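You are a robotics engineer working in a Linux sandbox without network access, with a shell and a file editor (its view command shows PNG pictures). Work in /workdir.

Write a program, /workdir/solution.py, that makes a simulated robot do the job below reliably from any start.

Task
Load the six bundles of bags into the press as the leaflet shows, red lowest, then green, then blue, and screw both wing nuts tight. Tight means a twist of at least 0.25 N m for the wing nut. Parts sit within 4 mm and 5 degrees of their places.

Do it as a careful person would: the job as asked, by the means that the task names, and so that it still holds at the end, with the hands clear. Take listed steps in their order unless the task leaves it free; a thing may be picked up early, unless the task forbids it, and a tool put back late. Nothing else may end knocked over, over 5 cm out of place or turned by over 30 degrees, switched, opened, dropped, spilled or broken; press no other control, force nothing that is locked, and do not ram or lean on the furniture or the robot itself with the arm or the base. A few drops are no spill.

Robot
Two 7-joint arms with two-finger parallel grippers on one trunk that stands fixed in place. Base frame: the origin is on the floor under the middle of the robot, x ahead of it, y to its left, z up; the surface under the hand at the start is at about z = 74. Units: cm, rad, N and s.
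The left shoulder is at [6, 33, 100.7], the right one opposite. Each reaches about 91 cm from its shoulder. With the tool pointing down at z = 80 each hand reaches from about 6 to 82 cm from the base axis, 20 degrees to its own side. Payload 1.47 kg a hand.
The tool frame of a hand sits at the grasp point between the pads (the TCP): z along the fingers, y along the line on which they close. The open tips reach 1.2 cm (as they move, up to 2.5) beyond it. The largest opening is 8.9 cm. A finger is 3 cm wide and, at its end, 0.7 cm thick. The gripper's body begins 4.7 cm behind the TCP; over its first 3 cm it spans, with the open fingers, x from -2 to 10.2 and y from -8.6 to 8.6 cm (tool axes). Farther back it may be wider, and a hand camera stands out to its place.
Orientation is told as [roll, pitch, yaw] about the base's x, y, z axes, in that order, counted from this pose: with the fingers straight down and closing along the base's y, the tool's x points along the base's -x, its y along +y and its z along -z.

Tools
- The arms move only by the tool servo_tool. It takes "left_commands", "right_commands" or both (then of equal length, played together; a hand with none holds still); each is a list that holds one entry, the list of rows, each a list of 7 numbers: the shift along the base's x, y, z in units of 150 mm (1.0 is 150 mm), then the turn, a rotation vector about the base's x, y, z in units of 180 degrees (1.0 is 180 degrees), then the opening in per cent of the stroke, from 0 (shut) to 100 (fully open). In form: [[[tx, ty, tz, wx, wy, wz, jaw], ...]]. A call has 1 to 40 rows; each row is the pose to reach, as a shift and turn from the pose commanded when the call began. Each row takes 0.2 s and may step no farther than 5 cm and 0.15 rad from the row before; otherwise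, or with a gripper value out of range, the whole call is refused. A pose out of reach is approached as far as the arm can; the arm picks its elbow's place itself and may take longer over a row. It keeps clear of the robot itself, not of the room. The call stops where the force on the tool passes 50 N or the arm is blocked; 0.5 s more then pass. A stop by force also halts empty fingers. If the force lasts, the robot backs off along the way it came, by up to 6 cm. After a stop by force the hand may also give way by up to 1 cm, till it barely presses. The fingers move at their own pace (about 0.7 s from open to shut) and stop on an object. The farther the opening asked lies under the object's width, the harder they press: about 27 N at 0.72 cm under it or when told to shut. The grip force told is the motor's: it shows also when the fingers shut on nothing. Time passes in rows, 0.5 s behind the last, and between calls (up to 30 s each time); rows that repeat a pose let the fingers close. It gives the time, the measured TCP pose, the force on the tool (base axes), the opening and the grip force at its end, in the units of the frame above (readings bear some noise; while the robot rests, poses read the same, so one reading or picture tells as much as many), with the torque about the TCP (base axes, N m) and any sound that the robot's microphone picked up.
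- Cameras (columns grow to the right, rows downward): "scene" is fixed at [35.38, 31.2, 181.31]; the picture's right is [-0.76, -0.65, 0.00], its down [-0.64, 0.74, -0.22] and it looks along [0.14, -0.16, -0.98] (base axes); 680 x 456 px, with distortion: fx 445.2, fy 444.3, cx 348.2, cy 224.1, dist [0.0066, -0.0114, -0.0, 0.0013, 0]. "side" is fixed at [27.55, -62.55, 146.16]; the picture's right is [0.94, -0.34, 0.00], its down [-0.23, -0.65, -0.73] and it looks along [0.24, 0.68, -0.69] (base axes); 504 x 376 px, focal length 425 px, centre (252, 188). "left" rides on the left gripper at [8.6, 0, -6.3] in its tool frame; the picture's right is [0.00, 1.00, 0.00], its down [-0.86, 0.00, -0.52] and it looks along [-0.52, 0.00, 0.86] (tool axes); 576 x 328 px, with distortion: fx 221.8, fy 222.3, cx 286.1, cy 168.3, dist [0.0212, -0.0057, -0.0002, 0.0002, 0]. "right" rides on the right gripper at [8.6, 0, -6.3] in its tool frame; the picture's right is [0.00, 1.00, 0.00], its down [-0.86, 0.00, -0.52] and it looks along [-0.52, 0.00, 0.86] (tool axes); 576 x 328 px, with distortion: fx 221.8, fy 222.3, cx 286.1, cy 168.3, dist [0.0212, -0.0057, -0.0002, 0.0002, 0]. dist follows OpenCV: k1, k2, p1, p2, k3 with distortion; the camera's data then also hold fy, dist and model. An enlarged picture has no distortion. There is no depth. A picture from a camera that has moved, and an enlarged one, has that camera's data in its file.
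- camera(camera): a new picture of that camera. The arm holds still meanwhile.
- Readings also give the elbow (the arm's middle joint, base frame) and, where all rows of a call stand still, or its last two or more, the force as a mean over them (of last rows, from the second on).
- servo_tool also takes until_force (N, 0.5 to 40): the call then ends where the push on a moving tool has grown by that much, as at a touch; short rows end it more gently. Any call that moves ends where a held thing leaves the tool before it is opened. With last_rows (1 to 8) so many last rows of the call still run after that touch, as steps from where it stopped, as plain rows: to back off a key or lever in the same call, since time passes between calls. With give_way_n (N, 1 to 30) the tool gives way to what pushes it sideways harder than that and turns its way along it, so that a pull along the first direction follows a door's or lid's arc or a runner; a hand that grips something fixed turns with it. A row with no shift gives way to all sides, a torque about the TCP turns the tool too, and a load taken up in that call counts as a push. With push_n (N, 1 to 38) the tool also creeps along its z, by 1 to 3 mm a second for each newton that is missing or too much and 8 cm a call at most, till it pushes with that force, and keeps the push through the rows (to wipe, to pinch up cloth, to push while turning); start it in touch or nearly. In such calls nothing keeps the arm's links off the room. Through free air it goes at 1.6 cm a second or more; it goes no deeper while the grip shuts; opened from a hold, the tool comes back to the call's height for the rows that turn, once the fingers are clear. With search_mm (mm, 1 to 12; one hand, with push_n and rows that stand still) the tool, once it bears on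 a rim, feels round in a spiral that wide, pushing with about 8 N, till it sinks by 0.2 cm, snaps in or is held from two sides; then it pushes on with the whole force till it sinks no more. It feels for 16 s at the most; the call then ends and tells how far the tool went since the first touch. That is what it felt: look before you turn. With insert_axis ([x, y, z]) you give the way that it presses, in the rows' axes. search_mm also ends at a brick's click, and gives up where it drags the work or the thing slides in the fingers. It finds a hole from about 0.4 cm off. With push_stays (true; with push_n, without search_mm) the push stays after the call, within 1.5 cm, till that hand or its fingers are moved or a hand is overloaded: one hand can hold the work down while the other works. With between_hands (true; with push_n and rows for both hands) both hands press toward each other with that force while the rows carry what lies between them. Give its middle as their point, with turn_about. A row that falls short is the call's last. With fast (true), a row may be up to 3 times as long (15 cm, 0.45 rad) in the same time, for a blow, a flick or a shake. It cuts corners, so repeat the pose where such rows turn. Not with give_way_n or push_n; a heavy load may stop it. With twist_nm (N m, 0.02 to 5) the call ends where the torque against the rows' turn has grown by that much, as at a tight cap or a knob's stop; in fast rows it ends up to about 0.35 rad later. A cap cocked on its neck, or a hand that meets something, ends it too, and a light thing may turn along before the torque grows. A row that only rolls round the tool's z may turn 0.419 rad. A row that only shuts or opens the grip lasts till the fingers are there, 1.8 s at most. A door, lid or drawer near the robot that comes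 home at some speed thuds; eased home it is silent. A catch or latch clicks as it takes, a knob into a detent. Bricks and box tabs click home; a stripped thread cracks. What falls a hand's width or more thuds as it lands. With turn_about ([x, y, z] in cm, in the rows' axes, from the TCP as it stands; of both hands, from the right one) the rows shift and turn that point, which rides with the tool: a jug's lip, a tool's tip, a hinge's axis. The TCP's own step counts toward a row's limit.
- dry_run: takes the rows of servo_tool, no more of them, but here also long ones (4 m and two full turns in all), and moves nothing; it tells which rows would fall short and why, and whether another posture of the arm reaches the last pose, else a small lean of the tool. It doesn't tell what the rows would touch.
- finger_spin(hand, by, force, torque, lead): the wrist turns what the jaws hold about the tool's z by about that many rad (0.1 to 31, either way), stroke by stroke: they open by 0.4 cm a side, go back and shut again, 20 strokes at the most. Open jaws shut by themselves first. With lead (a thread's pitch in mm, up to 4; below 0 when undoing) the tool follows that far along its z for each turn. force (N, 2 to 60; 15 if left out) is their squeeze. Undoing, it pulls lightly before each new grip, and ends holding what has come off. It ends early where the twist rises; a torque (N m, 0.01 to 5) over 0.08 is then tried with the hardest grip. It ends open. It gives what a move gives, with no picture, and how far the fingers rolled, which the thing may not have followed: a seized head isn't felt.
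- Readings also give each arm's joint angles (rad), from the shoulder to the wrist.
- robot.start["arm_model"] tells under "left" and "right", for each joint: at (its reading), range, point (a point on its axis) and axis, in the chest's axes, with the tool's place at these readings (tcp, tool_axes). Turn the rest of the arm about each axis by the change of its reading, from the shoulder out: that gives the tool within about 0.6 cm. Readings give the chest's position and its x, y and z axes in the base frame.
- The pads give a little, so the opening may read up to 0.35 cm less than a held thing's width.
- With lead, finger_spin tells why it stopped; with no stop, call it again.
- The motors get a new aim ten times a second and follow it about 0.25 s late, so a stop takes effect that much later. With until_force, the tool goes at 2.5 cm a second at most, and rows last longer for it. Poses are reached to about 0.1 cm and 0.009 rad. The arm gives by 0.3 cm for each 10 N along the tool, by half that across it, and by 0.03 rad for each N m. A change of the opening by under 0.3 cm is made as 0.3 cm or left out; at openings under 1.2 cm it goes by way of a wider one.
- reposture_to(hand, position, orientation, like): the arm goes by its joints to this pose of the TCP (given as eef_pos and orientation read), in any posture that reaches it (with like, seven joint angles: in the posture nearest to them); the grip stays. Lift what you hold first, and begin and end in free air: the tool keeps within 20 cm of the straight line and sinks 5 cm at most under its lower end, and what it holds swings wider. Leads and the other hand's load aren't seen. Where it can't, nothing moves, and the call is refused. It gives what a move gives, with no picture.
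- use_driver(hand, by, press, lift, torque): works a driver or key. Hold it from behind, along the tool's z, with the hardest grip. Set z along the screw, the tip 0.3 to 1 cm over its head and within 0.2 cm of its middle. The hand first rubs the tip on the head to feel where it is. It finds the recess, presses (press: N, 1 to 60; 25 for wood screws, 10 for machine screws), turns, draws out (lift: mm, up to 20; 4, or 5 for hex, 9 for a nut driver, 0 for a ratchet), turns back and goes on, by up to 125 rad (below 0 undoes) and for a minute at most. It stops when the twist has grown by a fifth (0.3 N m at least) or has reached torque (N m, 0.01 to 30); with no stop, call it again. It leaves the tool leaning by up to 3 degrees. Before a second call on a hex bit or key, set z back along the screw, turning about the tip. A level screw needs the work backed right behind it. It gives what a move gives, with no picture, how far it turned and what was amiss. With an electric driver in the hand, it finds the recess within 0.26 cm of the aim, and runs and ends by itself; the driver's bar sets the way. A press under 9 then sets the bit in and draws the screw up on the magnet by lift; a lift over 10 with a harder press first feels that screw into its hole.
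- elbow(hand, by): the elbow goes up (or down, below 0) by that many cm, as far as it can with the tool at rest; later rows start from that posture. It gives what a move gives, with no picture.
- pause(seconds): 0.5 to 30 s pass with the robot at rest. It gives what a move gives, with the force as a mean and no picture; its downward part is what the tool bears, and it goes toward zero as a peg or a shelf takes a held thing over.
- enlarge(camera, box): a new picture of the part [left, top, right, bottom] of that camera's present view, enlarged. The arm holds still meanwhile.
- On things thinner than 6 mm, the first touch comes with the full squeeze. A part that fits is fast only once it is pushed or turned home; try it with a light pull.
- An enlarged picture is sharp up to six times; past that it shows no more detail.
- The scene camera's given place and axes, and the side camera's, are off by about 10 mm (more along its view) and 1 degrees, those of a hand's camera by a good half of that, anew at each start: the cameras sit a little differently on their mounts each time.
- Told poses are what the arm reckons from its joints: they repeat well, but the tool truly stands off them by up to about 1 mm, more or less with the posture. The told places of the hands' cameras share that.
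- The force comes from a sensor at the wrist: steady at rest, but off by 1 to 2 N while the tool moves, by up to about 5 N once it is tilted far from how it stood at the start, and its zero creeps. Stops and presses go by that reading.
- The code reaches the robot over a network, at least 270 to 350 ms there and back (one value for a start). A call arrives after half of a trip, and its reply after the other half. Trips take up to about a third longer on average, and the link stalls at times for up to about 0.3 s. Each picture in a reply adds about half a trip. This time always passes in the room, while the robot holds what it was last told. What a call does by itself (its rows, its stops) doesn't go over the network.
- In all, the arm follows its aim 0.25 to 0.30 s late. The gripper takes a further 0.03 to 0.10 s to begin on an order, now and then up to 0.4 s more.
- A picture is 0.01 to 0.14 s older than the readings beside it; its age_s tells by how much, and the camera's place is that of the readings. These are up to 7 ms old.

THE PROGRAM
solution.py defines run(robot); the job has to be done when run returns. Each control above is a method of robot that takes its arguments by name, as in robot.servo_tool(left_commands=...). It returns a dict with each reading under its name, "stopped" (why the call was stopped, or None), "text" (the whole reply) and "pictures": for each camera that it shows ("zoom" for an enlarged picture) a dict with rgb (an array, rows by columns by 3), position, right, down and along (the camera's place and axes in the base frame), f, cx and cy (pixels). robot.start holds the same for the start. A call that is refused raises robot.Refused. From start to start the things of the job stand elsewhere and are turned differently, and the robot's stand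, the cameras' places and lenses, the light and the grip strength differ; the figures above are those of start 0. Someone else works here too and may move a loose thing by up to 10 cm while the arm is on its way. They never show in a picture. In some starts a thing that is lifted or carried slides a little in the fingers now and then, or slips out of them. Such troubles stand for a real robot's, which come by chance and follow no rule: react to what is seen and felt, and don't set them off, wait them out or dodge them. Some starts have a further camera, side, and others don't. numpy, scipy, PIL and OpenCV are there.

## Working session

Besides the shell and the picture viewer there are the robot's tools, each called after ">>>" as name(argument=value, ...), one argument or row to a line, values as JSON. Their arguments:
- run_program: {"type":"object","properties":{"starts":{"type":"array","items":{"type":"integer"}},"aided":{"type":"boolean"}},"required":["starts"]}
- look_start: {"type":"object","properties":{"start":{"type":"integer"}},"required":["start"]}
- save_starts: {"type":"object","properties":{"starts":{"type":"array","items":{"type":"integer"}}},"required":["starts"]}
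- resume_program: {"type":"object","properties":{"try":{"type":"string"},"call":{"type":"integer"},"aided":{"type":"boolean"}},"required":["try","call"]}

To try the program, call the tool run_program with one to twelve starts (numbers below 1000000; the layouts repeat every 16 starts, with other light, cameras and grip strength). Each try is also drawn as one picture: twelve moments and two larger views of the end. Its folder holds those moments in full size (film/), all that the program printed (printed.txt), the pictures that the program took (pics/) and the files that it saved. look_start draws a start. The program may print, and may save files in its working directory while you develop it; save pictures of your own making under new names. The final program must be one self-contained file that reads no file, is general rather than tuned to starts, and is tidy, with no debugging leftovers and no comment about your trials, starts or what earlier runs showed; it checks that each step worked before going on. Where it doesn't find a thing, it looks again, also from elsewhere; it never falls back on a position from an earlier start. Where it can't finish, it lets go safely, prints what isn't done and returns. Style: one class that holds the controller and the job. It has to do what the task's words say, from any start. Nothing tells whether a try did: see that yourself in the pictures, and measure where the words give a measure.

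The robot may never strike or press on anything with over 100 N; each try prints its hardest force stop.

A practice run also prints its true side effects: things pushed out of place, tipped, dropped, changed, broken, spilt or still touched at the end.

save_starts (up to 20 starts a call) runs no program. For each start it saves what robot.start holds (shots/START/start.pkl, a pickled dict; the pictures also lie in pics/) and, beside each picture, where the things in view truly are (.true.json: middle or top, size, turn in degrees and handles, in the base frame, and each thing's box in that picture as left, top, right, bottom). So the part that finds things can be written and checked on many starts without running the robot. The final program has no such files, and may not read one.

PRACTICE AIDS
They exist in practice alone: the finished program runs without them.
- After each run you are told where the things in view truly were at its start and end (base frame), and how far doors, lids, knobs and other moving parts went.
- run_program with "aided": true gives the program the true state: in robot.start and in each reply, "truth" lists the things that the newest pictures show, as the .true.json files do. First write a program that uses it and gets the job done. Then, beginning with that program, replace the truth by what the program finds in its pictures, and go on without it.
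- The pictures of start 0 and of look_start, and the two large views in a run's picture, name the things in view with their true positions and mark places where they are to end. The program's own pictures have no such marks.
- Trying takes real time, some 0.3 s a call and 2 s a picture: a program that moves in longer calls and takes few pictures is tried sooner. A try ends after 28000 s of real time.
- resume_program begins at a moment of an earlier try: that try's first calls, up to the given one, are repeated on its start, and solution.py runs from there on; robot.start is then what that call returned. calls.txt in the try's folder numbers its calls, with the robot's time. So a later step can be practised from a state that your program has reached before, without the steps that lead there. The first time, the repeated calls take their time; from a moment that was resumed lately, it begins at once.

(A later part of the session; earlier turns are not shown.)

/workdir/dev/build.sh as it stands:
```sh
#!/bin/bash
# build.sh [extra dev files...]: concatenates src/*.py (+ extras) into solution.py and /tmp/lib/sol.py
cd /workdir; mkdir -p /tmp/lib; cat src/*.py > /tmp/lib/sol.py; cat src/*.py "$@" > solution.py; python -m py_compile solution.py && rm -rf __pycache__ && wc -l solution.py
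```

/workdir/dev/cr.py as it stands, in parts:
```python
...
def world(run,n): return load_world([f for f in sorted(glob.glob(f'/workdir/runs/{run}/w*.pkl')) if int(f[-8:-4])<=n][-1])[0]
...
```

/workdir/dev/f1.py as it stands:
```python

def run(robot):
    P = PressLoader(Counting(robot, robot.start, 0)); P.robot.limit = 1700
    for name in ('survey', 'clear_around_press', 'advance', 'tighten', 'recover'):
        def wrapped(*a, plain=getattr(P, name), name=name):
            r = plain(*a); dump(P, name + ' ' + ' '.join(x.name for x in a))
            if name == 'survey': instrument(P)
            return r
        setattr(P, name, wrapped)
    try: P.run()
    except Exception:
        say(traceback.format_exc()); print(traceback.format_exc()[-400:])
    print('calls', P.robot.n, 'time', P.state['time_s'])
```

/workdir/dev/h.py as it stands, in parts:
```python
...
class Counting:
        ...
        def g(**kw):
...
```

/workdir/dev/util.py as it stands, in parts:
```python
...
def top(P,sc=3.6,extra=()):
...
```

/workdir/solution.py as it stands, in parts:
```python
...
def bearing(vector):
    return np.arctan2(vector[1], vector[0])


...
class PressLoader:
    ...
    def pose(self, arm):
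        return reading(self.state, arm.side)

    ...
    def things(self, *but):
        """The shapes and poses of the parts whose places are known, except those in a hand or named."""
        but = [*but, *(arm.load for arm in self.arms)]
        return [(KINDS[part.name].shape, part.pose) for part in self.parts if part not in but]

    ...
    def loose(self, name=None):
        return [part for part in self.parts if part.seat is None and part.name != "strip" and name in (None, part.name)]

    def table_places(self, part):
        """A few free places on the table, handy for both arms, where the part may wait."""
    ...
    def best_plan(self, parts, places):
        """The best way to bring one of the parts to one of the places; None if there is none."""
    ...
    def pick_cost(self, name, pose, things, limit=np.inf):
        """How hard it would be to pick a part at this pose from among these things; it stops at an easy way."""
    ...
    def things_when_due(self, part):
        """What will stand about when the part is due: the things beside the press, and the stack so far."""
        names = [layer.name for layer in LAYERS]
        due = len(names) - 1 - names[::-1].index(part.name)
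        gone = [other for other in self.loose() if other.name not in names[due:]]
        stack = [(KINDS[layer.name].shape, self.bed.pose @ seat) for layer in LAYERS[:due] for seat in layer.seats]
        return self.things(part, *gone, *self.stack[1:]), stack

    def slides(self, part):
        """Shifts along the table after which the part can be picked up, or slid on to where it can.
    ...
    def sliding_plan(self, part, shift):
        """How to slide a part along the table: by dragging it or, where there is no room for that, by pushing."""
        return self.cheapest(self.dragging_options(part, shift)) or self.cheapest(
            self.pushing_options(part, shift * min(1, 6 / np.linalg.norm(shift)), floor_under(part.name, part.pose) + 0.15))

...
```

View /tmp/a.png

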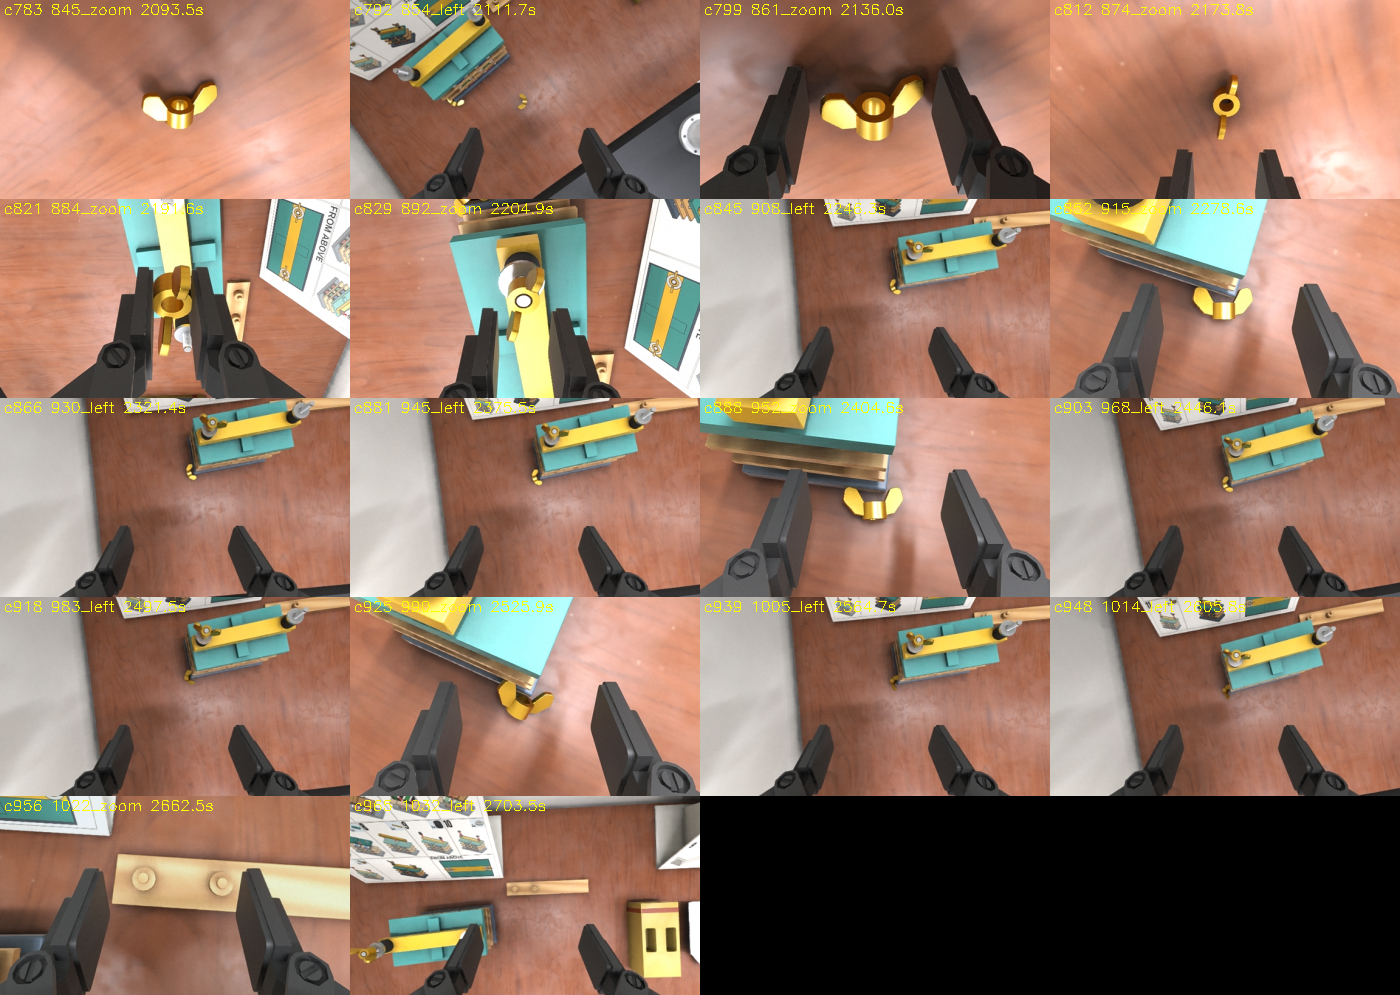

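```bash
cd /workdir; dev/build.sh dev/h.py dev/f1.py >/dev/null; cp /tmp/sol_032.py solution.py; grep "dump" runs/027_start65/log.txt | head -5; W=120 dev/lg 027_start65 36 75 | grep -v "## fit" | head -32; cd dev; cat > z3.py <<'E'
from cr import *
import re
run='027_start65'; n=int(re.findall(r'## dump (\d+)',open(f'/workdir/runs/{run}/log.txt').read())[0])
P=world(run,n); g=min(P.loose('green bundle'),key=lambda p:-p.pose[0,3]); print(g.pose[:3,3],np.degrees(bearing(g.pose[:3,0])))
others,stack=P.things_when_due(g)
print('due',P.pick_cost(g.name,g.pose,others+stack),'no stack',P.pick_cost(g.name,g.pose,others),'now',P.pick_cost(g.name,g.pose,P.things(g)))
pl=P.best_plan([g],P.table_places(g)); print('aside',pl and pl.cost)
for shift,bl in islice(P.slides(g),6):
    t=time.time(); s=P.sliding_plan(g,shift); print(shift,[b.name for b in bl],s and (s.manner,round(s.cost,1)),round(time.time()-t,1))
cv2.imwrite('/tmp/a.png',top(P,5))
E
python z3.py
```

```text
## dump 35 survey 
## dump 50 recover 
## dump 59 clear_around_press 
## dump 79 recover 
## dump 97 recover 
36 reposture_to {hand: right} t=104.3 r p=[ 30.01 -38.01 110.04] F=[ 0. -0.8 0.3] T=[0.13 0.01 0.01] gap=8.89 g=0.1
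37 t=106.0 l p=[ 29.99 32.96 110.04] F=[ 0.1 -0.2 -0.4] T=[ 0.03 0.01 -0.01] gap=6.19 g=0.1
38 reposture_to {hand: left} t=109.0 l p=[ 60.5 17.69 119.28] F=[0. 0.8 1.6] T=[ 0.03 0.06 -0.05] gap=6.19 g=0.1
39 reposture_to {hand: left} t=110.8 l p=[ 70.91 12.42 103.96] F=[-0.1 0.6 1.2] T=[ 0.01 0. -0.01] gap=6.19 g=0.0
40 t=114.1 l p=[74.72 11.14 85.85] F=[-0.2 0.7 0.6] T=[-0.05 -0.02 0. ] gap=6.19 g=0.1
41 camera {camera: left}
42 t=116.2 l p=[74.67 11.31 85.66] F=[-0.1 0.4 0.7] T=[ 0.02 -0.01 -0.01] gap=6.19 g=0.0
43 {until_force: 2.5} t=120.4 l p=[74.75 11.27 77.67] F=[-0.2 1. 0.8] T=[-0.04 -0.03 0.01] gap=6.19 g=0.0
44 camera {camera: left}
45 t=122.5 l p=[74.74 11.29 77.7 ] F=[0. 0.8 0.9] T=[-0.05 -0.01 0.01] gap=4.99 g=25.5
46 t=125.0 l p=[74.69 11.21 80.67] F=[ 0.1 0.6 -0.4] T=[-0.03 0.01 -0.02] gap=4.99 g=25.5
47 t=127.1 l p=[74.76 11.27 85.82] F=[0.2 0.8 0.2] T=[-0.02 0.04 -0.03] gap=4.99 g=25.8
48 t=129.6 l p=[ 70.87 12.41 104.01] F=[-0.2 0.9 0.1] T=[-0.03 -0.02 0. ] gap=4.99 g=26.0
## TESTDROP green bundle 0.32
49 t=132.9 l p=[ 69.42 10.61 104.03] F=[ 1.2 -1.5 3.4] T=[0.44 0.52 0.03] gap=4.99 g=25.9 STOP stopped in row 10 (left h
 | the left forearm leant on something, up to 17 N
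 | stops so far: 1
## MISHAP stopped in row 10 (left hand): the arm was blocked (forearm on something outside); the commanded pose is now t
50 pause {seconds: 1.0} t=134.8 r p=[ 29.98 -37.97 110.01] F=[ 0.2 -0.6 0.3] T=[0.1 0.03 0. ] gap=8.89 g=0.1
 | the left forearm leant on something, up to 10 N
 | stops so far: 1
## dump 50 recover 
51 reposture_to {hand: left} t=139.3 l p=[ 57.36 -2.07 101.08] F=[-0.2 1.2 -0.1] T=[-0.09 -0.03 0. ] gap=4.99 g=25.6
 | the left forearm leant on something, up to 15 N
 | stops so far: 1
52 reposture_to {hand: left} t=141.4 l p=[ 42.24 1.92 103.95] F=[-0.2 -1. -2.8] T=[ 0.12 0.11 -0.06] gap=4.99 g=25.1
 | stops so far: 1
53 camera {camera: left}
54 t=144.6 l p=[42.17 1.94 85.87] F=[-0.4 -0.8 -2.7] T=[ 0.11 0.08 -0.05] gap=4.99 g=25.8
 | stops so far: 1
55 {until_force: 2.5} t=149.8 l p=[42.23 1.97 77.72] F=[-0.1 -0.7 -1.6] T=[ 0.09 0.17 -0.06] gap=4.99 g=25.0 TOUCH r10
 | stops so far: 1
[74.793  8.007 73.975] 1.367932989681282
due inf no stack 4.300212625771608 now 4.300212625771608
aside 5.876291630644349
[-0.521 -2.445  0.   ] [] ('press', np.float64(1.0)) 0.8
[-0.521 -2.445  0.   ] [] ('press', np.float64(1.0)) 0.8
[0.611 4.963 0.   ] ['beam'] ('press', np.float64(1.6)) 1.0
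[0.978 7.94  0.   ] ['beam'] ('press', np.float64(1.6)) 1.0
[ 0. 16.  0.] ['beam', 'green bundle'] ('press', np.float64(1.9)) 1.0
[ 0. 20.  0.] ['beam', 'green bundle'] ('press', np.float64(1.9)) 1.0
```

View /tmp/a.png

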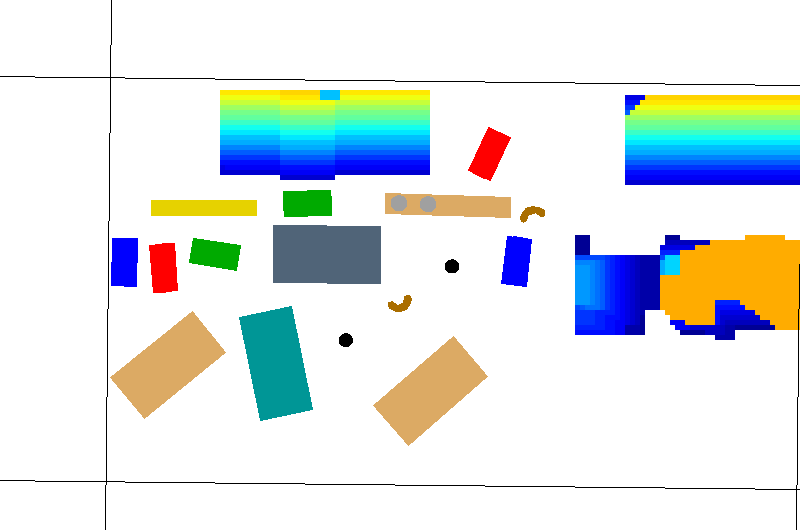

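```bash
cd /workdir; wc -l src/*; cat src/i_job.py
```

```text
   279 src/a_geom.py
   196 src/b_parts.py
   101 src/c_arm.py
   228 src/d_see.py
   537 src/e_base.py
   241 src/f_plan.py
   264 src/g_carry.py
   102 src/h_nuts.py
   122 src/i_job.py
  2070 total

    # ------------------------------------------------------------ the job

    def held(self):
        return [arm.load for arm in self.arms if arm.load]

    def set_down(self, part):
        """Put a held part on the table. One that has given trouble is set down by feel and sought afresh."""
        plan, unsure = self.best_plan([part], self.table_places(part)), part.misses > 1
        if not plan:
            raise Mishap(f"there is no place to put the {part.name}")
        self.deliver(plan)
        if unsure:
            self.parts.remove(part)
            self.search(plan.place.pose[:3, 3])

    def lay_flat(self):
        """Push over a part that has come to rest askew. Tells whether there was none."""
        for part in self.loose():
            if askew(part.name, part.pose) and not self.held():
                plan = self.toppling_plan(part)
                if not plan:
                    self.doubt(part)
                    raise Mishap(f"a {part.name} can't be laid flat")
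                self.slide(plan)
                return False
        return True

    def clear_around_press(self):
        """Set aside a part that the growing stack would put out of reach. Tells whether there was none."""
        for part in self.held():
            self.set_down(part)
        for part in self.loose():
            if np.linalg.norm((part.pose - self.bed.pose)[:2, 3]) < 28 and part.moves < 2:
                others, stack = self.things_when_due(part)
                effort = self.pick_cost(part.name, part.pose, others + stack)
                if effort >= EASY and effort > self.pick_cost(part.name, part.pose, others) + 0.5 and self.make_way(part):
                    return False
        return True

    def advance(self, layer):
        """Take one step toward filling the layer. Tells whether it is full."""
        held, places = self.held(), self.places_in(layer)
        fallen = [part for part in self.loose()
                  if beside(KINDS["bed"].shape, self.bed.pose, apply(part.pose, KINDS[part.name].shape.points), -0.3).any()]
        if held:
            plan = places and held[0].name == layer.name and held[0].misses < 2 and self.best_plan(held, places)
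            self.deliver(plan) if plan else self.set_down(held[0])
        elif fallen and not (places and fallen[0].name == layer.name):
            if not self.make_way(fallen[0]):
                self.doubt(fallen[0])
                raise Mishap(f"a {fallen[0].name} can't be taken off the press")
        elif places and not self.loose(layer.name):
            raise Mishap(f"a {layer.name} is missing")
        elif places:
            self.bring(fallen[:1] or self.loose(layer.name), places)
        return not self.free_seats(layer)

    def tighten(self):
        """Work on the wing nuts by turns, which keeps the beam level. Tells whether both are tight."""
        nuts = [part for part in self.stack if part.name == "nut"]
        nut, other = nuts[::-1] if self.visits % 2 == 0 else nuts
        angle, nut.tight = self.screw(nut)
        self.visits += 1
        say("visit", round(angle, 2), nut.tight)
        return nut.tight and other.tight and angle < 0.7

    def persist(self, step, tries):
        """Repeat a step till it tells that its work is done, getting over mishaps on the way."""
        trouble, self.mishaps = None, 0
        for _ in range(tries):
            if self.state["time_s"] > PATIENCE:
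                raise Mishap("it takes too long")
            try:
                if trouble and self.clutter is not None:
                    self.recover()
                trouble = None
                if self.lay_flat() and step():
                    return
            except Mishap as mishap:
                print(f"Trouble: {mishap}.")
                say("MISHAP", mishap)
                trouble, self.mishaps = mishap, self.mishaps + 1
                if self.mishaps > 20:
                    break
        raise trouble or Mishap("nothing that was tried has helped")

    def leave(self):
        """Put down what is held, and take the hands away from the work."""
        for arm in self.arms:
            with suppress(Mishap):
                self.withdraw(arm)
                if self.holds(arm):
                    self.set_down(arm.load)
            with suppress(Mishap):
                if self.holds(arm):
                    above = self.pose(arm)
                    self.move(arm, shifted(above, UP * (TABLE - above[2, 3])), pace=0.8, until_force=2.5)
                    self.set_opening(arm, arm.hold.width + 0.6)
                    self.move(arm, above)
            arm.load = None
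            with suppress(Mishap):
                self.park(arm)

    def run(self):
        steps = [("finding the parts", self.survey, 3), ("making room around the press", self.clear_around_press, 20),
                 *((f"loading the {layer.name} layer", partial(self.advance, layer), 50) for layer in LAYERS),
                 ("tightening the wing nuts", self.tighten, 16)]
        for number, (_, step, tries) in enumerate(steps):
            try:
                self.persist(step, tries)
            except Mishap as mishap:
                if step != self.clear_around_press:
                    print(f"Giving up, as {mishap}. Not done: {', '.join(name for name, *_ in steps[number:])}.")
                    break
        else:
            print("The press is loaded and both wing nuts are tight.")
        self.leave()


def run(robot):
    PressLoader(robot).run()
```

```bash
cd /workdir; cat src/g_carry.py
```

```text
    # ------------------------------------------------------------ picking up and putting down

    def feel(self, arm, goal, pace=0.5):
        """Go toward the goal till the hand is there or bears on something. Gives how far above it the hand ends."""
        self.move(arm, goal, pace, until_force=2.5)
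        self.check_hold(arm)
        return self.pose(arm)[2, 3] - goal[2, 3]

    def holds(self, arm):
        return arm.load is not None and self.gap(arm) > arm.hold.width - 0.6 and self.state[f"{arm.side}_grip_force"] > 1.0

    def check_hold(self, arm):
        if arm.load and not self.holds(arm):
            raise Mishap(f"the {arm.load.name} is not in the fingers")

    def look_at(self, arm, part):
        shape = KINDS[part.name].shape
        pose = self.pose(arm) @ arm.grip if arm.load is part else part.pose
        return self.look(arm, apply(pose, shape.middle), 2) if shape.radius < 4 else self.look(arm)

    def measure_resting(self, arm, part):
        """Measure a loose part afresh, unless the fingers hide it. Gives its change of pose."""
        view = self.look_at(arm, part)
        seen = self.resting(part.name, part.pose, [view], self.things(part))
        if not seen:
            return np.eye(4)
        if seen.support < 0.68:
            self.parts.remove(part)
            self.take_stock(part.name, [view])
            self.mirages.append(part)
            raise Mishap(f"the {part.name} is not as it was")
        change, part.pose = seen.pose @ inverse(part.pose), seen.pose
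        if part.name == "nut":
            change = turned(change, -turn_of(change[:3, :3]) * (1, 1, 0), apply(seen.pose, KINDS["nut"].shape.middle))
        if change[2, 2] < np.cos(9 * DEG):
            raise Mishap(f"the {part.name} has tilted")
        return change

    def measure_grip(self, arm, view, doubt):
        """See how the load sits in the fingers. A nut that is held by its wings may have rolled."""
        hand, shape = self.pose(arm), KINDS[arm.load.name].shape
        spread = np.array([0.5, 0.1, 0.4, DEG, 6 * DEG, DEG])
        rolls = (0, -WING_DOWN, WING_DOWN) if arm.load.name == "nut" and lies(arm.load.pose) else (0,)
        guesses = [hand @ shifted(arm.grip, arm.bias) @ flat(0, 0, 0, roll) for roll in rolls]
        for wider in (1, np.array([3, 1, 3, 1, 3, 1])):
            seen = max((fit([view], shape, guess, doubt * spread * wider, hand[:3, :3]) for guess in guesses),
                       key=lambda each: each.support)
            if seen.support > 0.6:
                arm.grip = shifted(inverse(hand) @ seen.pose, -arm.bias)
                return
        arm.load.misses += 1
        raise Mishap(f"the {arm.load.name} can't be made out in the fingers")

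    def allow_for_squeeze(self, arm):
        """A squeezed part looks smaller and so farther off: learn by how much, while its height is still known."""
        hand, middle = self.pose(arm), KINDS[arm.load.name].shape.middle
        self.measure_grip(arm, self.look_at(arm, arm.load), 0.5)
        sight = apply(arm.grip, middle) - arm.mount[:3, 3]
        error = (apply(hand @ arm.grip, middle) - apply(arm.load.pose, middle))[2]
        arm.bias = sight * np.clip(error / min(hand[2, :3] @ sight, -3), -0.03, 0.06)
        arm.grip = shifted(arm.grip, -arm.bias)

    def measure_bed(self, arm, view, place):
        """Where the bed is for this arm: by the rods, or else by the tray that the place lies in, which has some play."""
        base = self.bed if place.threaded else next(part for part in self.stack[::-1] if "bundle" not in part.name)
        blockers = self.things(base) + [(KINDS[arm.load.name].shape, self.pose(arm) @ arm.grip)]
        shape, spread = KINDS[base.name].shape, [0.24, 0.24, 0.12, 0.2 * DEG, 0.2 * DEG, 0.9 * DEG]
        if place.threaded:
            shape, spread = ROD_ENDS, [0.2, 0.2, 0.02, 0.02 * DEG, 0.02 * DEG, 0.4 * DEG]
        for wider in (1, 3):
            seen = fit([view], shape, arm.bed @ base.seat, np.multiply(spread, (wider, wider, 1, 1, 1, wider)), blockers=blockers)
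            near = apart(seen.pose, arm.bed @ base.seat, shape) < 0.6
            if seen.points > (50 if near else 300) and seen.support > (0.48 if near else 0.8):
                if base is self.bed:
                    arm.bed = seen.pose
                return seen.pose @ inverse(base.seat)
        return arm.bed

    def descend(self, arm, way, opening):
        """Take the empty hand along a way till it hovers over the goal."""
        self.park(self.other(arm))
        self.set_opening(arm, opening)
        self.travel(arm, way.path[0])
        arm.way = way
        self.move(arm, shifted(way.goal, UP * way.rise))

    def approach(self, arm, part, way, opening):
        """Hover over a resting part and measure it afresh. Gives the way's goal, put right for that."""
        self.descend(arm, way, opening)
        goal = self.measure_resting(arm, part) @ way.goal
        self.move(arm, shifted(goal, UP * way.rise))
        return goal

    def withdraw(self, arm):
        """Go straight up, and back to where the arm's way began."""
        if arm.way:
            height = arm.way.goal[2, 3] + arm.way.rise - self.pose(arm)[2, 3]
            if height > 0.5:
                self.lift(arm, height, pace=1.5)
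            self.move(arm, arm.way.high)
            arm.way = None

    def pick(self, plan):
        arm, part = plan.arm, plan.part
        goal = self.approach(arm, part, plan.pick, plan.hold.width + 1.2)
        left, before = self.feel(arm, goal), part.pose
        self.measure_resting(arm, part)
        if left > 0.3 or apart(before, part.pose, KINDS[part.name].shape) > 0.9:
            part.snags += 1
            raise Mishap(f"the fingers don't fit around the {part.name}")
        if wing_down(part.name, part.pose) and plan.hold is not hold_for(part.name, part.pose):
            raise Mishap("a nut has rolled onto one wing")
        self.mirages, part.snags = [], 0
        arm.load, arm.hold, arm.grip, arm.bias = part, plan.hold, inverse(self.pose(arm)) @ part.pose, np.zeros(3)
        self.set_opening(arm, plan.hold.width - plan.hold.squeeze)
        self.check_hold(arm)
        if part.name == "buffer":
            self.allow_for_squeeze(arm)
        self.lift(arm, 3, pace=0.7)
        self.withdraw(arm)
        self.check_hold(arm)

    def see_load(self, plan, doubt):
        """Check that the load sits in the fingers as planned. Gives the view."""
        view = self.look_at(plan.arm, plan.part)
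        self.measure_grip(plan.arm, view, doubt)
        if apart(plan.arm.grip, plan.grip, KINDS[plan.part.name].shape) > 0.9:
            raise Mishap(f"the {plan.part.name} has shifted in the fingers")
        return view

    def wrench(self, arm):
        """The force on the hand and, in N cm, the torque about the upright through the bed's middle."""
        force, torque = (np.array(self.state[f"{arm.side}_ft_{which}"]) for which in ("force", "torque"))
        return np.r_[force, 100 * torque[2] + np.cross((self.pose(arm) - arm.bed)[:3, 3], force)[2]]

    def eased(self, arm, aim, unloaded):
        """The aim for a plate on the rods, moved away from where they press on the sides of its holes."""
        *force, torque = self.wrench(arm) - unloaded
        along, across, _ = force @ arm.bed[:3, :3]
        pushes = np.array([along, (across + torque / ROD) / 2, (across - torque / ROD) / 2])
        along, one, two = 0.1 * np.tanh(pushes / 0.7) + pushes / 70
        say("ease", pushes.round(1))
        return shifted(turned(aim, UP * (one - two) / (2 * ROD), arm.bed[:3, 3]), arm.bed[:3, :2] @ (along, (one + two) / 2))

    def sink(self, arm, aim, beyond, ledges):
        """Go down till the load bears on something, slowly near the ledges. Gives how far above the aim it ends."""
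        start = self.pose(arm)
        heights = [start[2, 3] - aim[2, 3]] * 2
        while heights[-1] > -beyond:
            ahead = [heights[-1] - ledge - 0.4 for ledge in (*ledges, 0) if heights[-1] > ledge - 0.6 or ledge == 0]
            heights.append(max(-beyond, heights[-1] - np.clip(min(ahead), 0.12, 3)))
        twist = turn_of(aim[:3, :3] @ start[:3, :3].T)
        self.play(arm, [((aim - start)[:3, 3] + UP * height, twist, arm.opening) for height in heights[1:]], until_force=2.5)
        self.check_hold(arm)
        return self.pose(arm)[2, 3] - aim[2, 3]

    def lower(self, arm, goal, place):
        """Lower the load to its place. Where it catches, lift it a little and try again a hair aside."""
        ledges = [top - place.release[2, 3] for top in (ROD_TOP, SHOULDER) if top > place.release[2, 3]] if place.threaded else []
        slack, beyond = (0.4, 0.1) if place.threaded else (0.12, 0.6) if place.seat is not None else (0.5 + arm.load.misses, 0.8)
        headway = 0.1 if arm.load.name in LET_GO else 0.8
        aim, centre, caught, tries, unloaded = goal, goal, np.inf, 0, self.wrench(arm)
        while (height := self.sink(arm, aim, beyond, ledges)) > slack + min(0.15, 0.04 * tries):
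            say("height", round(height, 2))
            if height < caught - headway:
                centre, caught, tries = aim, height, 0
            tries += 1
            if tries > 12:
                arm.load.misses += 1
                raise Mishap(f"the {arm.load.name} does not go down to its place")
            on_rods = len(ledges) == 2 and height < ledges[0] - 1.5
            aim = shifted(centre, (0.14 if on_rods else 0.095 * np.sqrt(tries)) * heading(2.4 * tries))
            self.move(arm, shifted(aim, UP * (height + 0.55)), pace=0.3)
            if on_rods and np.abs((self.wrench(arm) - unloaded) / (1, 1, np.inf, ROD)).max() > 0.7:
                aim = centre = self.eased(arm, aim, unloaded)
        say("height", round(height, 2))

    def deliver(self, plan):
        arm, part, way, place = plan.arm, plan.part, plan.put, plan.place
        self.park(self.other(arm))
        self.travel(arm, way.path[0])
        self.check_hold(arm)
        if part.misses < 2:
            self.see_load(plan, 1.0)
        arm.way, goal = way, place.pose @ inverse(arm.grip)
        self.move(arm, shifted(goal, UP * way.rise + way.aside))
        if place.seat is not None:
            bed = self.measure_bed(arm, self.see_load(plan, 0.6), place)
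            goal = bed @ place.release @ inverse(arm.grip)
            self.move(arm, shifted(goal, UP * way.rise), pace=2)
        self.lower(arm, goal, place)
        part.pose, part.misses, arm.load = place.pose, 0, None
        self.set_opening(arm, arm.hold.width + 0.6)
        self.lift(arm, 2, pace=0.7)
        self.lift(arm, way.rise - 2, pace=2)
        if place.seat is not None:
            self.check_seat(arm, part, place, bed)
        self.withdraw(arm)

    def check_seat(self, arm, part, place, bed):
        """Count the part as loaded if it is seen in its seat. The beam may rock, and the rings with it."""
        shape, rocking = KINDS[part.name].shape, part.name in LET_GO
        seat = bed @ (place.release if part.name == "nut" else place.seat)
        yaw = (0.01 if is_round(part.name) else 8 if rocking else 2) * DEG
        spread = [0.2, 0.2, 0.4 if rocking else 0.15, 1.5 * DEG, 1.5 * DEG, yaw]
        for attempt in range(3):
            if attempt:
                self.withdraw(arm)
                self.face(arm, seat[:3, 3], 22, variety=attempt)
            view = self.look(arm, apply(seat, shape.middle), 2 + attempt) if rocking else self.look(arm)
            seen = fit([view], shape, seat, spread, blockers=self.things(part))
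            if seen.support > 0.55 and seen.points > 40:
                break
        else:
            self.parts.remove(part)
            raise Mishap(f"the {part.name} can't be made out in its seat")
        offset = apply(seen.pose, shape.middle) - apply(seat, shape.middle)
        change = turn_of(seen.pose[:3, :3] @ seat[:3, :3].T)
        askew = np.linalg.norm(change[:2] if rocking else change)
        say("seat", part.name, round(seen.support, 2), seen.points, offset.round(2), round(askew / DEG, 1))
        limits = (0.45, 1.1, 12 * DEG) if rocking else (0.4, 0.6, 7 * DEG) if place.threaded else (0.28, 0.15, 2.2 * DEG)
        part.pose = self.bed.pose @ inverse(bed) @ seen.pose
        if (np.array([np.hypot(*offset[:2]), offset[2], askew]) > limits).any():
            raise Mishap(f"the {part.name} is not in its seat")
        part.seat = place.seat
        self.stack.append(part)

    def carry(self, plan):
        if plan.arm.load is None:
            self.pick(plan)
        self.deliver(plan)

    def slide(self, plan):
        """Drag or push a part, and see where it has got to."""
        arm, part = plan.arm, plan.part
        goal = self.approach(arm, part, plan.down, plan.opening)
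        if plan.manner == "press":
            if 0.2 < self.feel(arm, shifted(goal, -UP * 0.8)) < 1.4:
                self.move(arm, shifted(self.pose(arm), plan.shift), pace=0.5, push_n=4, insert_axis=[0, 0, -1])
        elif self.feel(arm, goal) < 0.5:
            if plan.manner == "pinch":
                self.set_opening(arm, 0.6)
                self.lift(arm, 0.25)
            self.move(arm, shifted(self.pose(arm), plan.shift), pace=0.5, until_force=6)
            self.set_opening(arm, plan.opening)
        self.withdraw(arm)
        self.parts.remove(part)
        self.search(apply(part.pose, KINDS[part.name].shape.middle) + plan.shift)
        if any(strayed(part, other.pose) < 0.3 * np.linalg.norm(plan.shift) for other in self.loose(part.name)):
            raise Mishap(f"the {part.name} did not slide along")

    def recover(self):
        """After a mishap: get the hands clear, and find out what is held and where the loose parts now are."""
        self.state = self.robot.pause(seconds=1.0)
        arm = max(self.arms, key=lambda arm: (arm.way is not None, arm.load is not None, self.pose(arm)[0, 3]))
        near = self.pose(arm)[:3, 3]
        if arm.load and not self.holds(arm):
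            self.parts.remove(arm.load)
            arm.load = None
            self.set_opening(arm, arm.hold.width + 0.6)
        self.withdraw(arm)
        if not arm.load:
            self.search(near)
```

```bash
cd /workdir; cat src/f_plan.py
```

```text
    # ------------------------------------------------------------ choosing what to carry, how and where

    def loose(self, name=None):
        return [part for part in self.parts if part.seat is None and part.name != "strip" and name in (None, part.name)]

    def table_places(self, part):
        """A few free places on the table, handy for both arms, where the part may wait."""
        shape, things, places, chosen = KINDS[part.name].shape, self.things(part), [], []
        rest = ON_ITS_SIDE[part.name] @ flat(0, 0, 0, roll_of(part.pose)) if lies(part.pose) else UPRIGHT
        later = sum(self.things_when_due(part), [])
        handy, along = self.bed.pose[:3, 3] - (14, 0, 0), bearing(self.bed.pose[:3, 0])
        points = level_grid((30, -40), (66, 50), TABLE, 3).reshape(-1, 3)
        for point in points[np.argsort(np.linalg.norm(points - handy, axis=1))]:
            if len(chosen) < 3 and all(np.linalg.norm(point - other) > 11 for other in chosen + [part.pose[:3, 3]]):
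                here = []
                for angle in np.arange(8) * np.pi / 4:
                    pose = flat(*point, along + angle) @ rest
                    if pose[0, 2] > -0.3 and self.clearances(shape, pose, things)[1:].min() > 2.2:
                        here.append(Record(pose=pose, seat=None, threaded=False, rise=HOVER,
                                           cost=0.05 * np.linalg.norm(point - handy) + abs(np.sin(angle))))
                if here and self.pick_cost(part.name, here[0].pose, later, EASY) < EASY:
                    chosen.append(point)
                    places += here
        return places

    def asides(self, arm, name, goals):
        """How far beside the rods a load has to hover so that the camera sees their tips past it."""
        cameras = goals[:, :3, :3] @ arm.mount[:3, 3]
        away = -(cameras + 0.5 * goals[:, :3, 0]) * (1, 1, 0)
        if name not in LET_GO:
            across = self.bed.pose[:3, 1]
            away = np.outer((away - 2 * heading(bearing(self.bed.pose[:3, 3] - arm.chain.points[0]))) @ across, across)
        away /= np.linalg.norm(away, axis=1)[:, None] + 1e-9
        needed = 1.55 * (KINDS[name].shape.size[1] / 2 + 1) + 0.4 * (cameras * away).sum(1)
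        return away * np.maximum(needed, 0)[:, None]

    def carrying_options(self, arm, part, places):
        """Every way for this arm to bring the part to one of the places: (least cost, function that works it out)."""
        shape, things = KINDS[part.name].shape, self.things(part)
        if arm.load is part:
            how, grips, bounds = arm.hold, [arm.grip], np.zeros(1)
        else:
            how = hold_for(part.name, part.pose)
            hands, costs = grasps(part.name, part.pose)
            bounds, pick = self.way_finder(arm, hands, HOVER, how.width + 1.2, things)
            grips, bounds = [inverse(hand) @ part.pose for hand in hands], bounds + costs
        pairs = [(number, place, place.pose @ inverse(grips[number]))
                 for number in np.flatnonzero(np.isfinite(bounds)) for place in places]
        pairs = [pair for pair in pairs if pair[2][2, 2] < 0.1]
        if not pairs:
            return []
        goals = np.array([goal for _, _, goal in pairs])
        put_bounds, put = self.way_finder(arm, goals, places[0].rise, how.width + 0.6, things, shape,
                                          self.asides(arm, part.name, goals) * places[0].threaded)
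        poor_sight = 3 * np.maximum(0, goals[:, 2, :3] @ arm.mount[:3, 2] + 0.82) * (places[0].seat is not None)

        def work_out(pair):
            number, place, _ = pairs[pair]
            plan = Record(arm=arm, part=part, hold=how, grip=grips[number], place=place, cost=place.cost + poor_sight[pair])
            if arm.load is not part:
                plan.pick = pick(number)
                plan.cost += costs[number] + plan.pick.cost
            if plan.cost < np.inf:
                plan.put = put(pair, plan.grip)
                plan.cost += plan.put.cost
            return plan

        return [(bounds[number] + place.cost + poor_sight[pair] + put_bounds[pair], partial(work_out, pair))
                for pair, (number, place, _) in enumerate(pairs)]

    def best_plan(self, parts, places):
        """The best way to bring one of the parts to one of the places; None if there is none."""
        options = []
        for part, arm in product(parts, self.arms):
            strays = [(KINDS[other.name].shape, other.pose) for other in self.loose() if other is not part]
            free = [place for place in places if self.clearances(KINDS[part.name].shape, place.pose, strays)[2:].min(initial=9) > 0]
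            if all(each.load is None for each in self.arms) or arm.load is part:
                options += self.carrying_options(arm, part, free)
        return self.cheapest(options)

    def pick_cost(self, name, pose, things, limit=np.inf):
        """How hard it would be to pick a part at this pose from among these things; it stops at an easy way."""
        how, best = hold_for(name, pose), np.inf
        hands, _ = grasps(name, pose)
        for arm in sorted(self.arms, key=lambda arm: np.linalg.norm(arm.chain.points[0] - pose[:3, 3])):
            bounds, way = self.way_finder(arm, hands, HOVER, how.width + 1.2, things)
            for number in np.argsort(bounds):
                if bounds[number] < min(best, limit):
                    best = min(best, way(number).cost)
                if best < EASY:
                    return best
        return best

    def things_when_due(self, part):
        """What will stand about when the part is due: the things beside the press, and the stack so far."""
        names = [layer.name for layer in LAYERS]
        due = len(names) - 1 - names[::-1].index(part.name)
        gone = [other for other in self.loose() if other.name not in names[due:]]
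        stack = [(KINDS[layer.name].shape, self.bed.pose @ seat) for layer in LAYERS[:due] for seat in layer.seats]
        return self.things(part, *gone, *self.stack[1:]), stack

    def slides(self, part):
        """Shifts along the table after which the part can be picked up, or slid on to where it can.

        Each comes with the loose parts that are in its way.
        """
        shape, others = KINDS[part.name].shape, [other for other in self.loose() if other is not part]
        fixed = self.things(part, *others)
        home, found = bearing(self.bed.pose[:3, 3] * (0, 1, 0) - part.pose[:3, 3]), []

        def room(things, legs, first):
            corners = np.cumsum([np.zeros(3), *legs], 0)
            steps = np.concatenate([np.linspace(a, b, int(np.linalg.norm(b - a)) + 1) for a, b in zip(corners, corners[1:])])
            rooms = [self.clearances(shape, shifted(part.pose, step), things)[first:].min(initial=9) for step in steps]
            return min(rooms) - min(0.6, rooms[0] - 0.1), rooms[-1]

        ways = [[length * heading(home + angle * DEG)]
                for length, angle in [(0, 0), *product((2.5, 5, 8, 12, 16), range(-100, 101, 25))]]
        ways += [[aside * heading(angle * DEG), length * heading(np.pi)]
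                 for aside, angle, length in product((4, 8, 12, 16, 20), (-120, -90, -70, 70, 90, 120), (10, 16))]
        for legs in ways:
            if room(fixed, legs, 1)[0] > 0:
                rooms = [room([(KINDS[other.name].shape, other.pose)], legs, 2) for other in others]
                blockers = [other for other, (under_way, at_end) in zip(others, rooms) if under_way < 0 or at_end < 1.2]
                cost = np.linalg.norm(legs, axis=1).sum() + 10 * len(legs) + 15 * len(blockers) + 3 * max(0, legs[0][0])
                if blockers or legs[0].any():
                    found += [(cost, legs, blockers, 12 * DEG, EASY), (cost + 25, legs, blockers, 0, 2 * EASY)]
        for _, legs, blockers, twist, limit in sorted(found, key=lambda each: each[0]):
            end, things = shifted(part.pose, sum(legs)), self.things(part, *blockers)
            twists = {0, -twist, twist} if legs[0].any() and not is_round(part.name, lies(end)) else {0}
            if all(self.pick_cost(part.name, turned(end, UP * angle, end[:3, 3]), things, limit) < limit for angle in twists):
                yield legs[0], blockers

    def stroke_options(self, part, hands, costs, shift, opening, manner):
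        """The ways in which an arm can come down to one of the hand poses and make this shift from there."""
        things, options = self.things(part), []

        def work_out(arm, way, number):
            down = way(number)
            if down.cost == np.inf:
                return down
            end = shifted(down.goal, shift)
            waypoints = [pose[None] for pose in (down.goal, end, shifted(end, UP * HOVER), down.high)]
            (path,), (cost,) = self.follow(arm, down.path[-1:], waypoints, (6, 3, 5))
            cost += costs[number] + down.cost + max(self.hand_risk(hand, opening, things) for hand in forward(arm.chain, path)[0])
            if manner == "pinch":
                cost += max(self.hand_risk(down.goal, gap, things) for gap in np.linspace(2.4, opening, 3))
            return Record(arm=arm, part=part, down=down, shift=shift, opening=opening, manner=manner,
                          cost=cost if self.arm_clearance(arm, path, things).min() > 1.2 else np.inf)

        for arm in self.arms:
            bounds, way = self.way_finder(arm, np.array(hands), HOVER, opening, things)
            options += [(bound, partial(work_out, arm, way, number)) for number, bound in enumerate(bounds + costs)]
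        return options

    def dragging_options(self, part, shift):
        """The ways to slide a part under the fingertips or, if it has no flat top, between them."""
        shape, pinch = KINDS[part.name].shape, lies(part.pose) or part.name == "nut"
        point = apply(part.pose, shape.middle)
        point[2] = floor_under(part.name, part.pose) + (0.1 if pinch else shape.size[2])
        opening = 2 * shape.radius + 0.6 if pinch else 2.4 if "bundle" in part.name else 0
        hands, costs = [], []
        for side, lean, short in product(np.arange(16) * np.pi / 8, np.array([-35, -20, 0, 20, 35, 45, 53]) * DEG, (0, 1)):
            ahead = bearing(part.pose[:3, 0]) + side
            if not short or pinch and lean > 0.7:
                hands.append(fingertips_on(point - short * heading(ahead), tool_axes(ahead, lean), min(opening, 2.4)))
                costs.append(1.5 * abs(np.sin(2 * side)) * pinch + 4 * short)
        return self.stroke_options(part, hands, np.array(costs), shift, opening, "pinch" if pinch else "press")

    def pushing_options(self, part, shift, height, cost=0.0):
        """The ways to push a part with the shut fingers, their tips at this height."""
        shape, way = KINDS[part.name].shape, flat(0, 0, 0, bearing(shift))
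        points, middle = apply(inverse(way) @ part.pose, shape.points), apply(inverse(way) @ part.pose, shape.middle)
        back = points[(np.abs(points[:, 1] - middle[1]) < 2.5) & (points[:, 2] > height - 0.5), 0].min(initial=middle[0])
        hands, costs = [], []
        for side, lean, roll in product(np.arange(12) * np.pi / 6, np.array([-35, 0, 25, 45]) * DEG, np.array([-25, 0, 25]) * DEG):
            hand = frame(axes=tool_axes(side, lean) @ turn([roll, 0, 0]))
            tips = apply(hand, gripper(0).fingers.points)
            lowest = tips[:, 2].min()
            tips = tips[tips[:, 2] - lowest < points[:, 2].max() - height + 0.3]
            front = tips[tips[:, 0] > tips[:, 0].max() - 0.4].mean(0)
            hands.append(way @ shifted(hand, (back - 0.6 - tips[:, 0].max(), middle[1] - front[1], height - lowest)))
            costs.append(cost + lean ** 2 + 3 * roll ** 2 + abs(np.sin(2 * side)) + 0.5 * abs(np.cos(side)))
        return self.stroke_options(part, hands, np.array(costs), shift + 0.6 * way[:3, 0], 0, "push")

    def sliding_plan(self, part, shift):
        """How to slide a part along the table: by dragging it or, where there is no room for that, by pushing."""
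        return self.cheapest(self.dragging_options(part, shift)) or self.cheapest(
            self.pushing_options(part, shift * min(1, 6 / np.linalg.norm(shift)), floor_under(part.name, part.pose) + 0.15))

    def toppling_plan(self, part):
        """How to push over a part that is askew, best toward where one of its faces looks and where there is room."""
        shape, things, options = KINDS[part.name].shape, self.things(part), []
        top = apply(part.pose, shape.points)[:, 2].max()
        for angle in np.arange(8) * np.pi / 4:
            shift = np.clip(top - TABLE, 3, 5) * heading(bearing(part.pose[:3, 2]) + angle)
            rooms = [self.clearances(shape, shifted(part.pose, share * shift), things)[1:].min() for share in (0.5, 1)]
            cost = 5 * abs(np.sin(angle)) + 1.5 * np.maximum(0, (0.5, 2.5) - np.array(rooms)).sum()
            options += self.pushing_options(part, shift, max(top - 1, TABLE + 0.15), cost)
        return self.cheapest(options)

    def make_way(self, part, waiting=()):
        """Set the part aside, slide it, or do so with a part that is in its way. Tells whether anything was done."""
        part.moves += 1
        effort = self.pick_cost(part.name, part.pose, self.things(part)) if part.snags < 2 else np.inf
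        plan = self.best_plan([part], self.table_places(part)) if effort < np.inf else None
        for shift, blockers in islice(self.slides(part), 0 if plan and effort < EASY + self.mishaps else 4 if plan else 16):
            if blockers:
                if len(waiting) < 2 and blockers[0] not in waiting and self.make_way(blockers[0], (*waiting, part)):
                    return True
            elif sliding := self.sliding_plan(part, shift):
                self.slide(sliding)
                return True
        if plan:
            self.carry(plan)
        return bool(plan)

    def free_seats(self, layer):
        return [seat for seat in layer.seats if not any(np.allclose(part.seat[:3, 3], seat[:3, 3]) for part in self.stack)]

    def places_in(self, layer):
        """The free seats of a layer, at every turn that fits. `release` is where the hand lets go, in the bed's frame."""
        turns, threaded, places = 18 if layer.name in LET_GO else 2, "bundle" not in layer.name, []
        for seat, number in product(self.free_seats(layer), range(turns)):
            seat = seat @ flat(0, 0, 0, 2 * np.pi * number / turns)
            release = shifted(seat, UP * (LET_GO.get(layer.name, seat[2, 3]) - seat[2, 3]))
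            places.append(Record(pose=self.bed.pose @ release, seat=seat, release=release, threaded=threaded, cost=0.0,
                                 rise=ROD_TOP + 2.5 - release[2, 3] if threaded else HOVER))
        return places

    def bring(self, parts, places):
        """Carry one of the parts to one of the places, or else do something that makes this easier."""
        plan = self.best_plan(parts, places)
        if plan and plan.part.snags < 2 and (plan.cost < 2 * EASY or plan.part.moves > 1):
            return self.carry(plan)
        if not any(self.make_way(part) for part in ([plan.part] if plan else sorted(parts, key=lambda part: part.moves))):
            if not plan:
                self.doubt(parts[0])
                raise Mishap(f"there is no way to fetch a {parts[0].name}")
            self.carry(plan)
```

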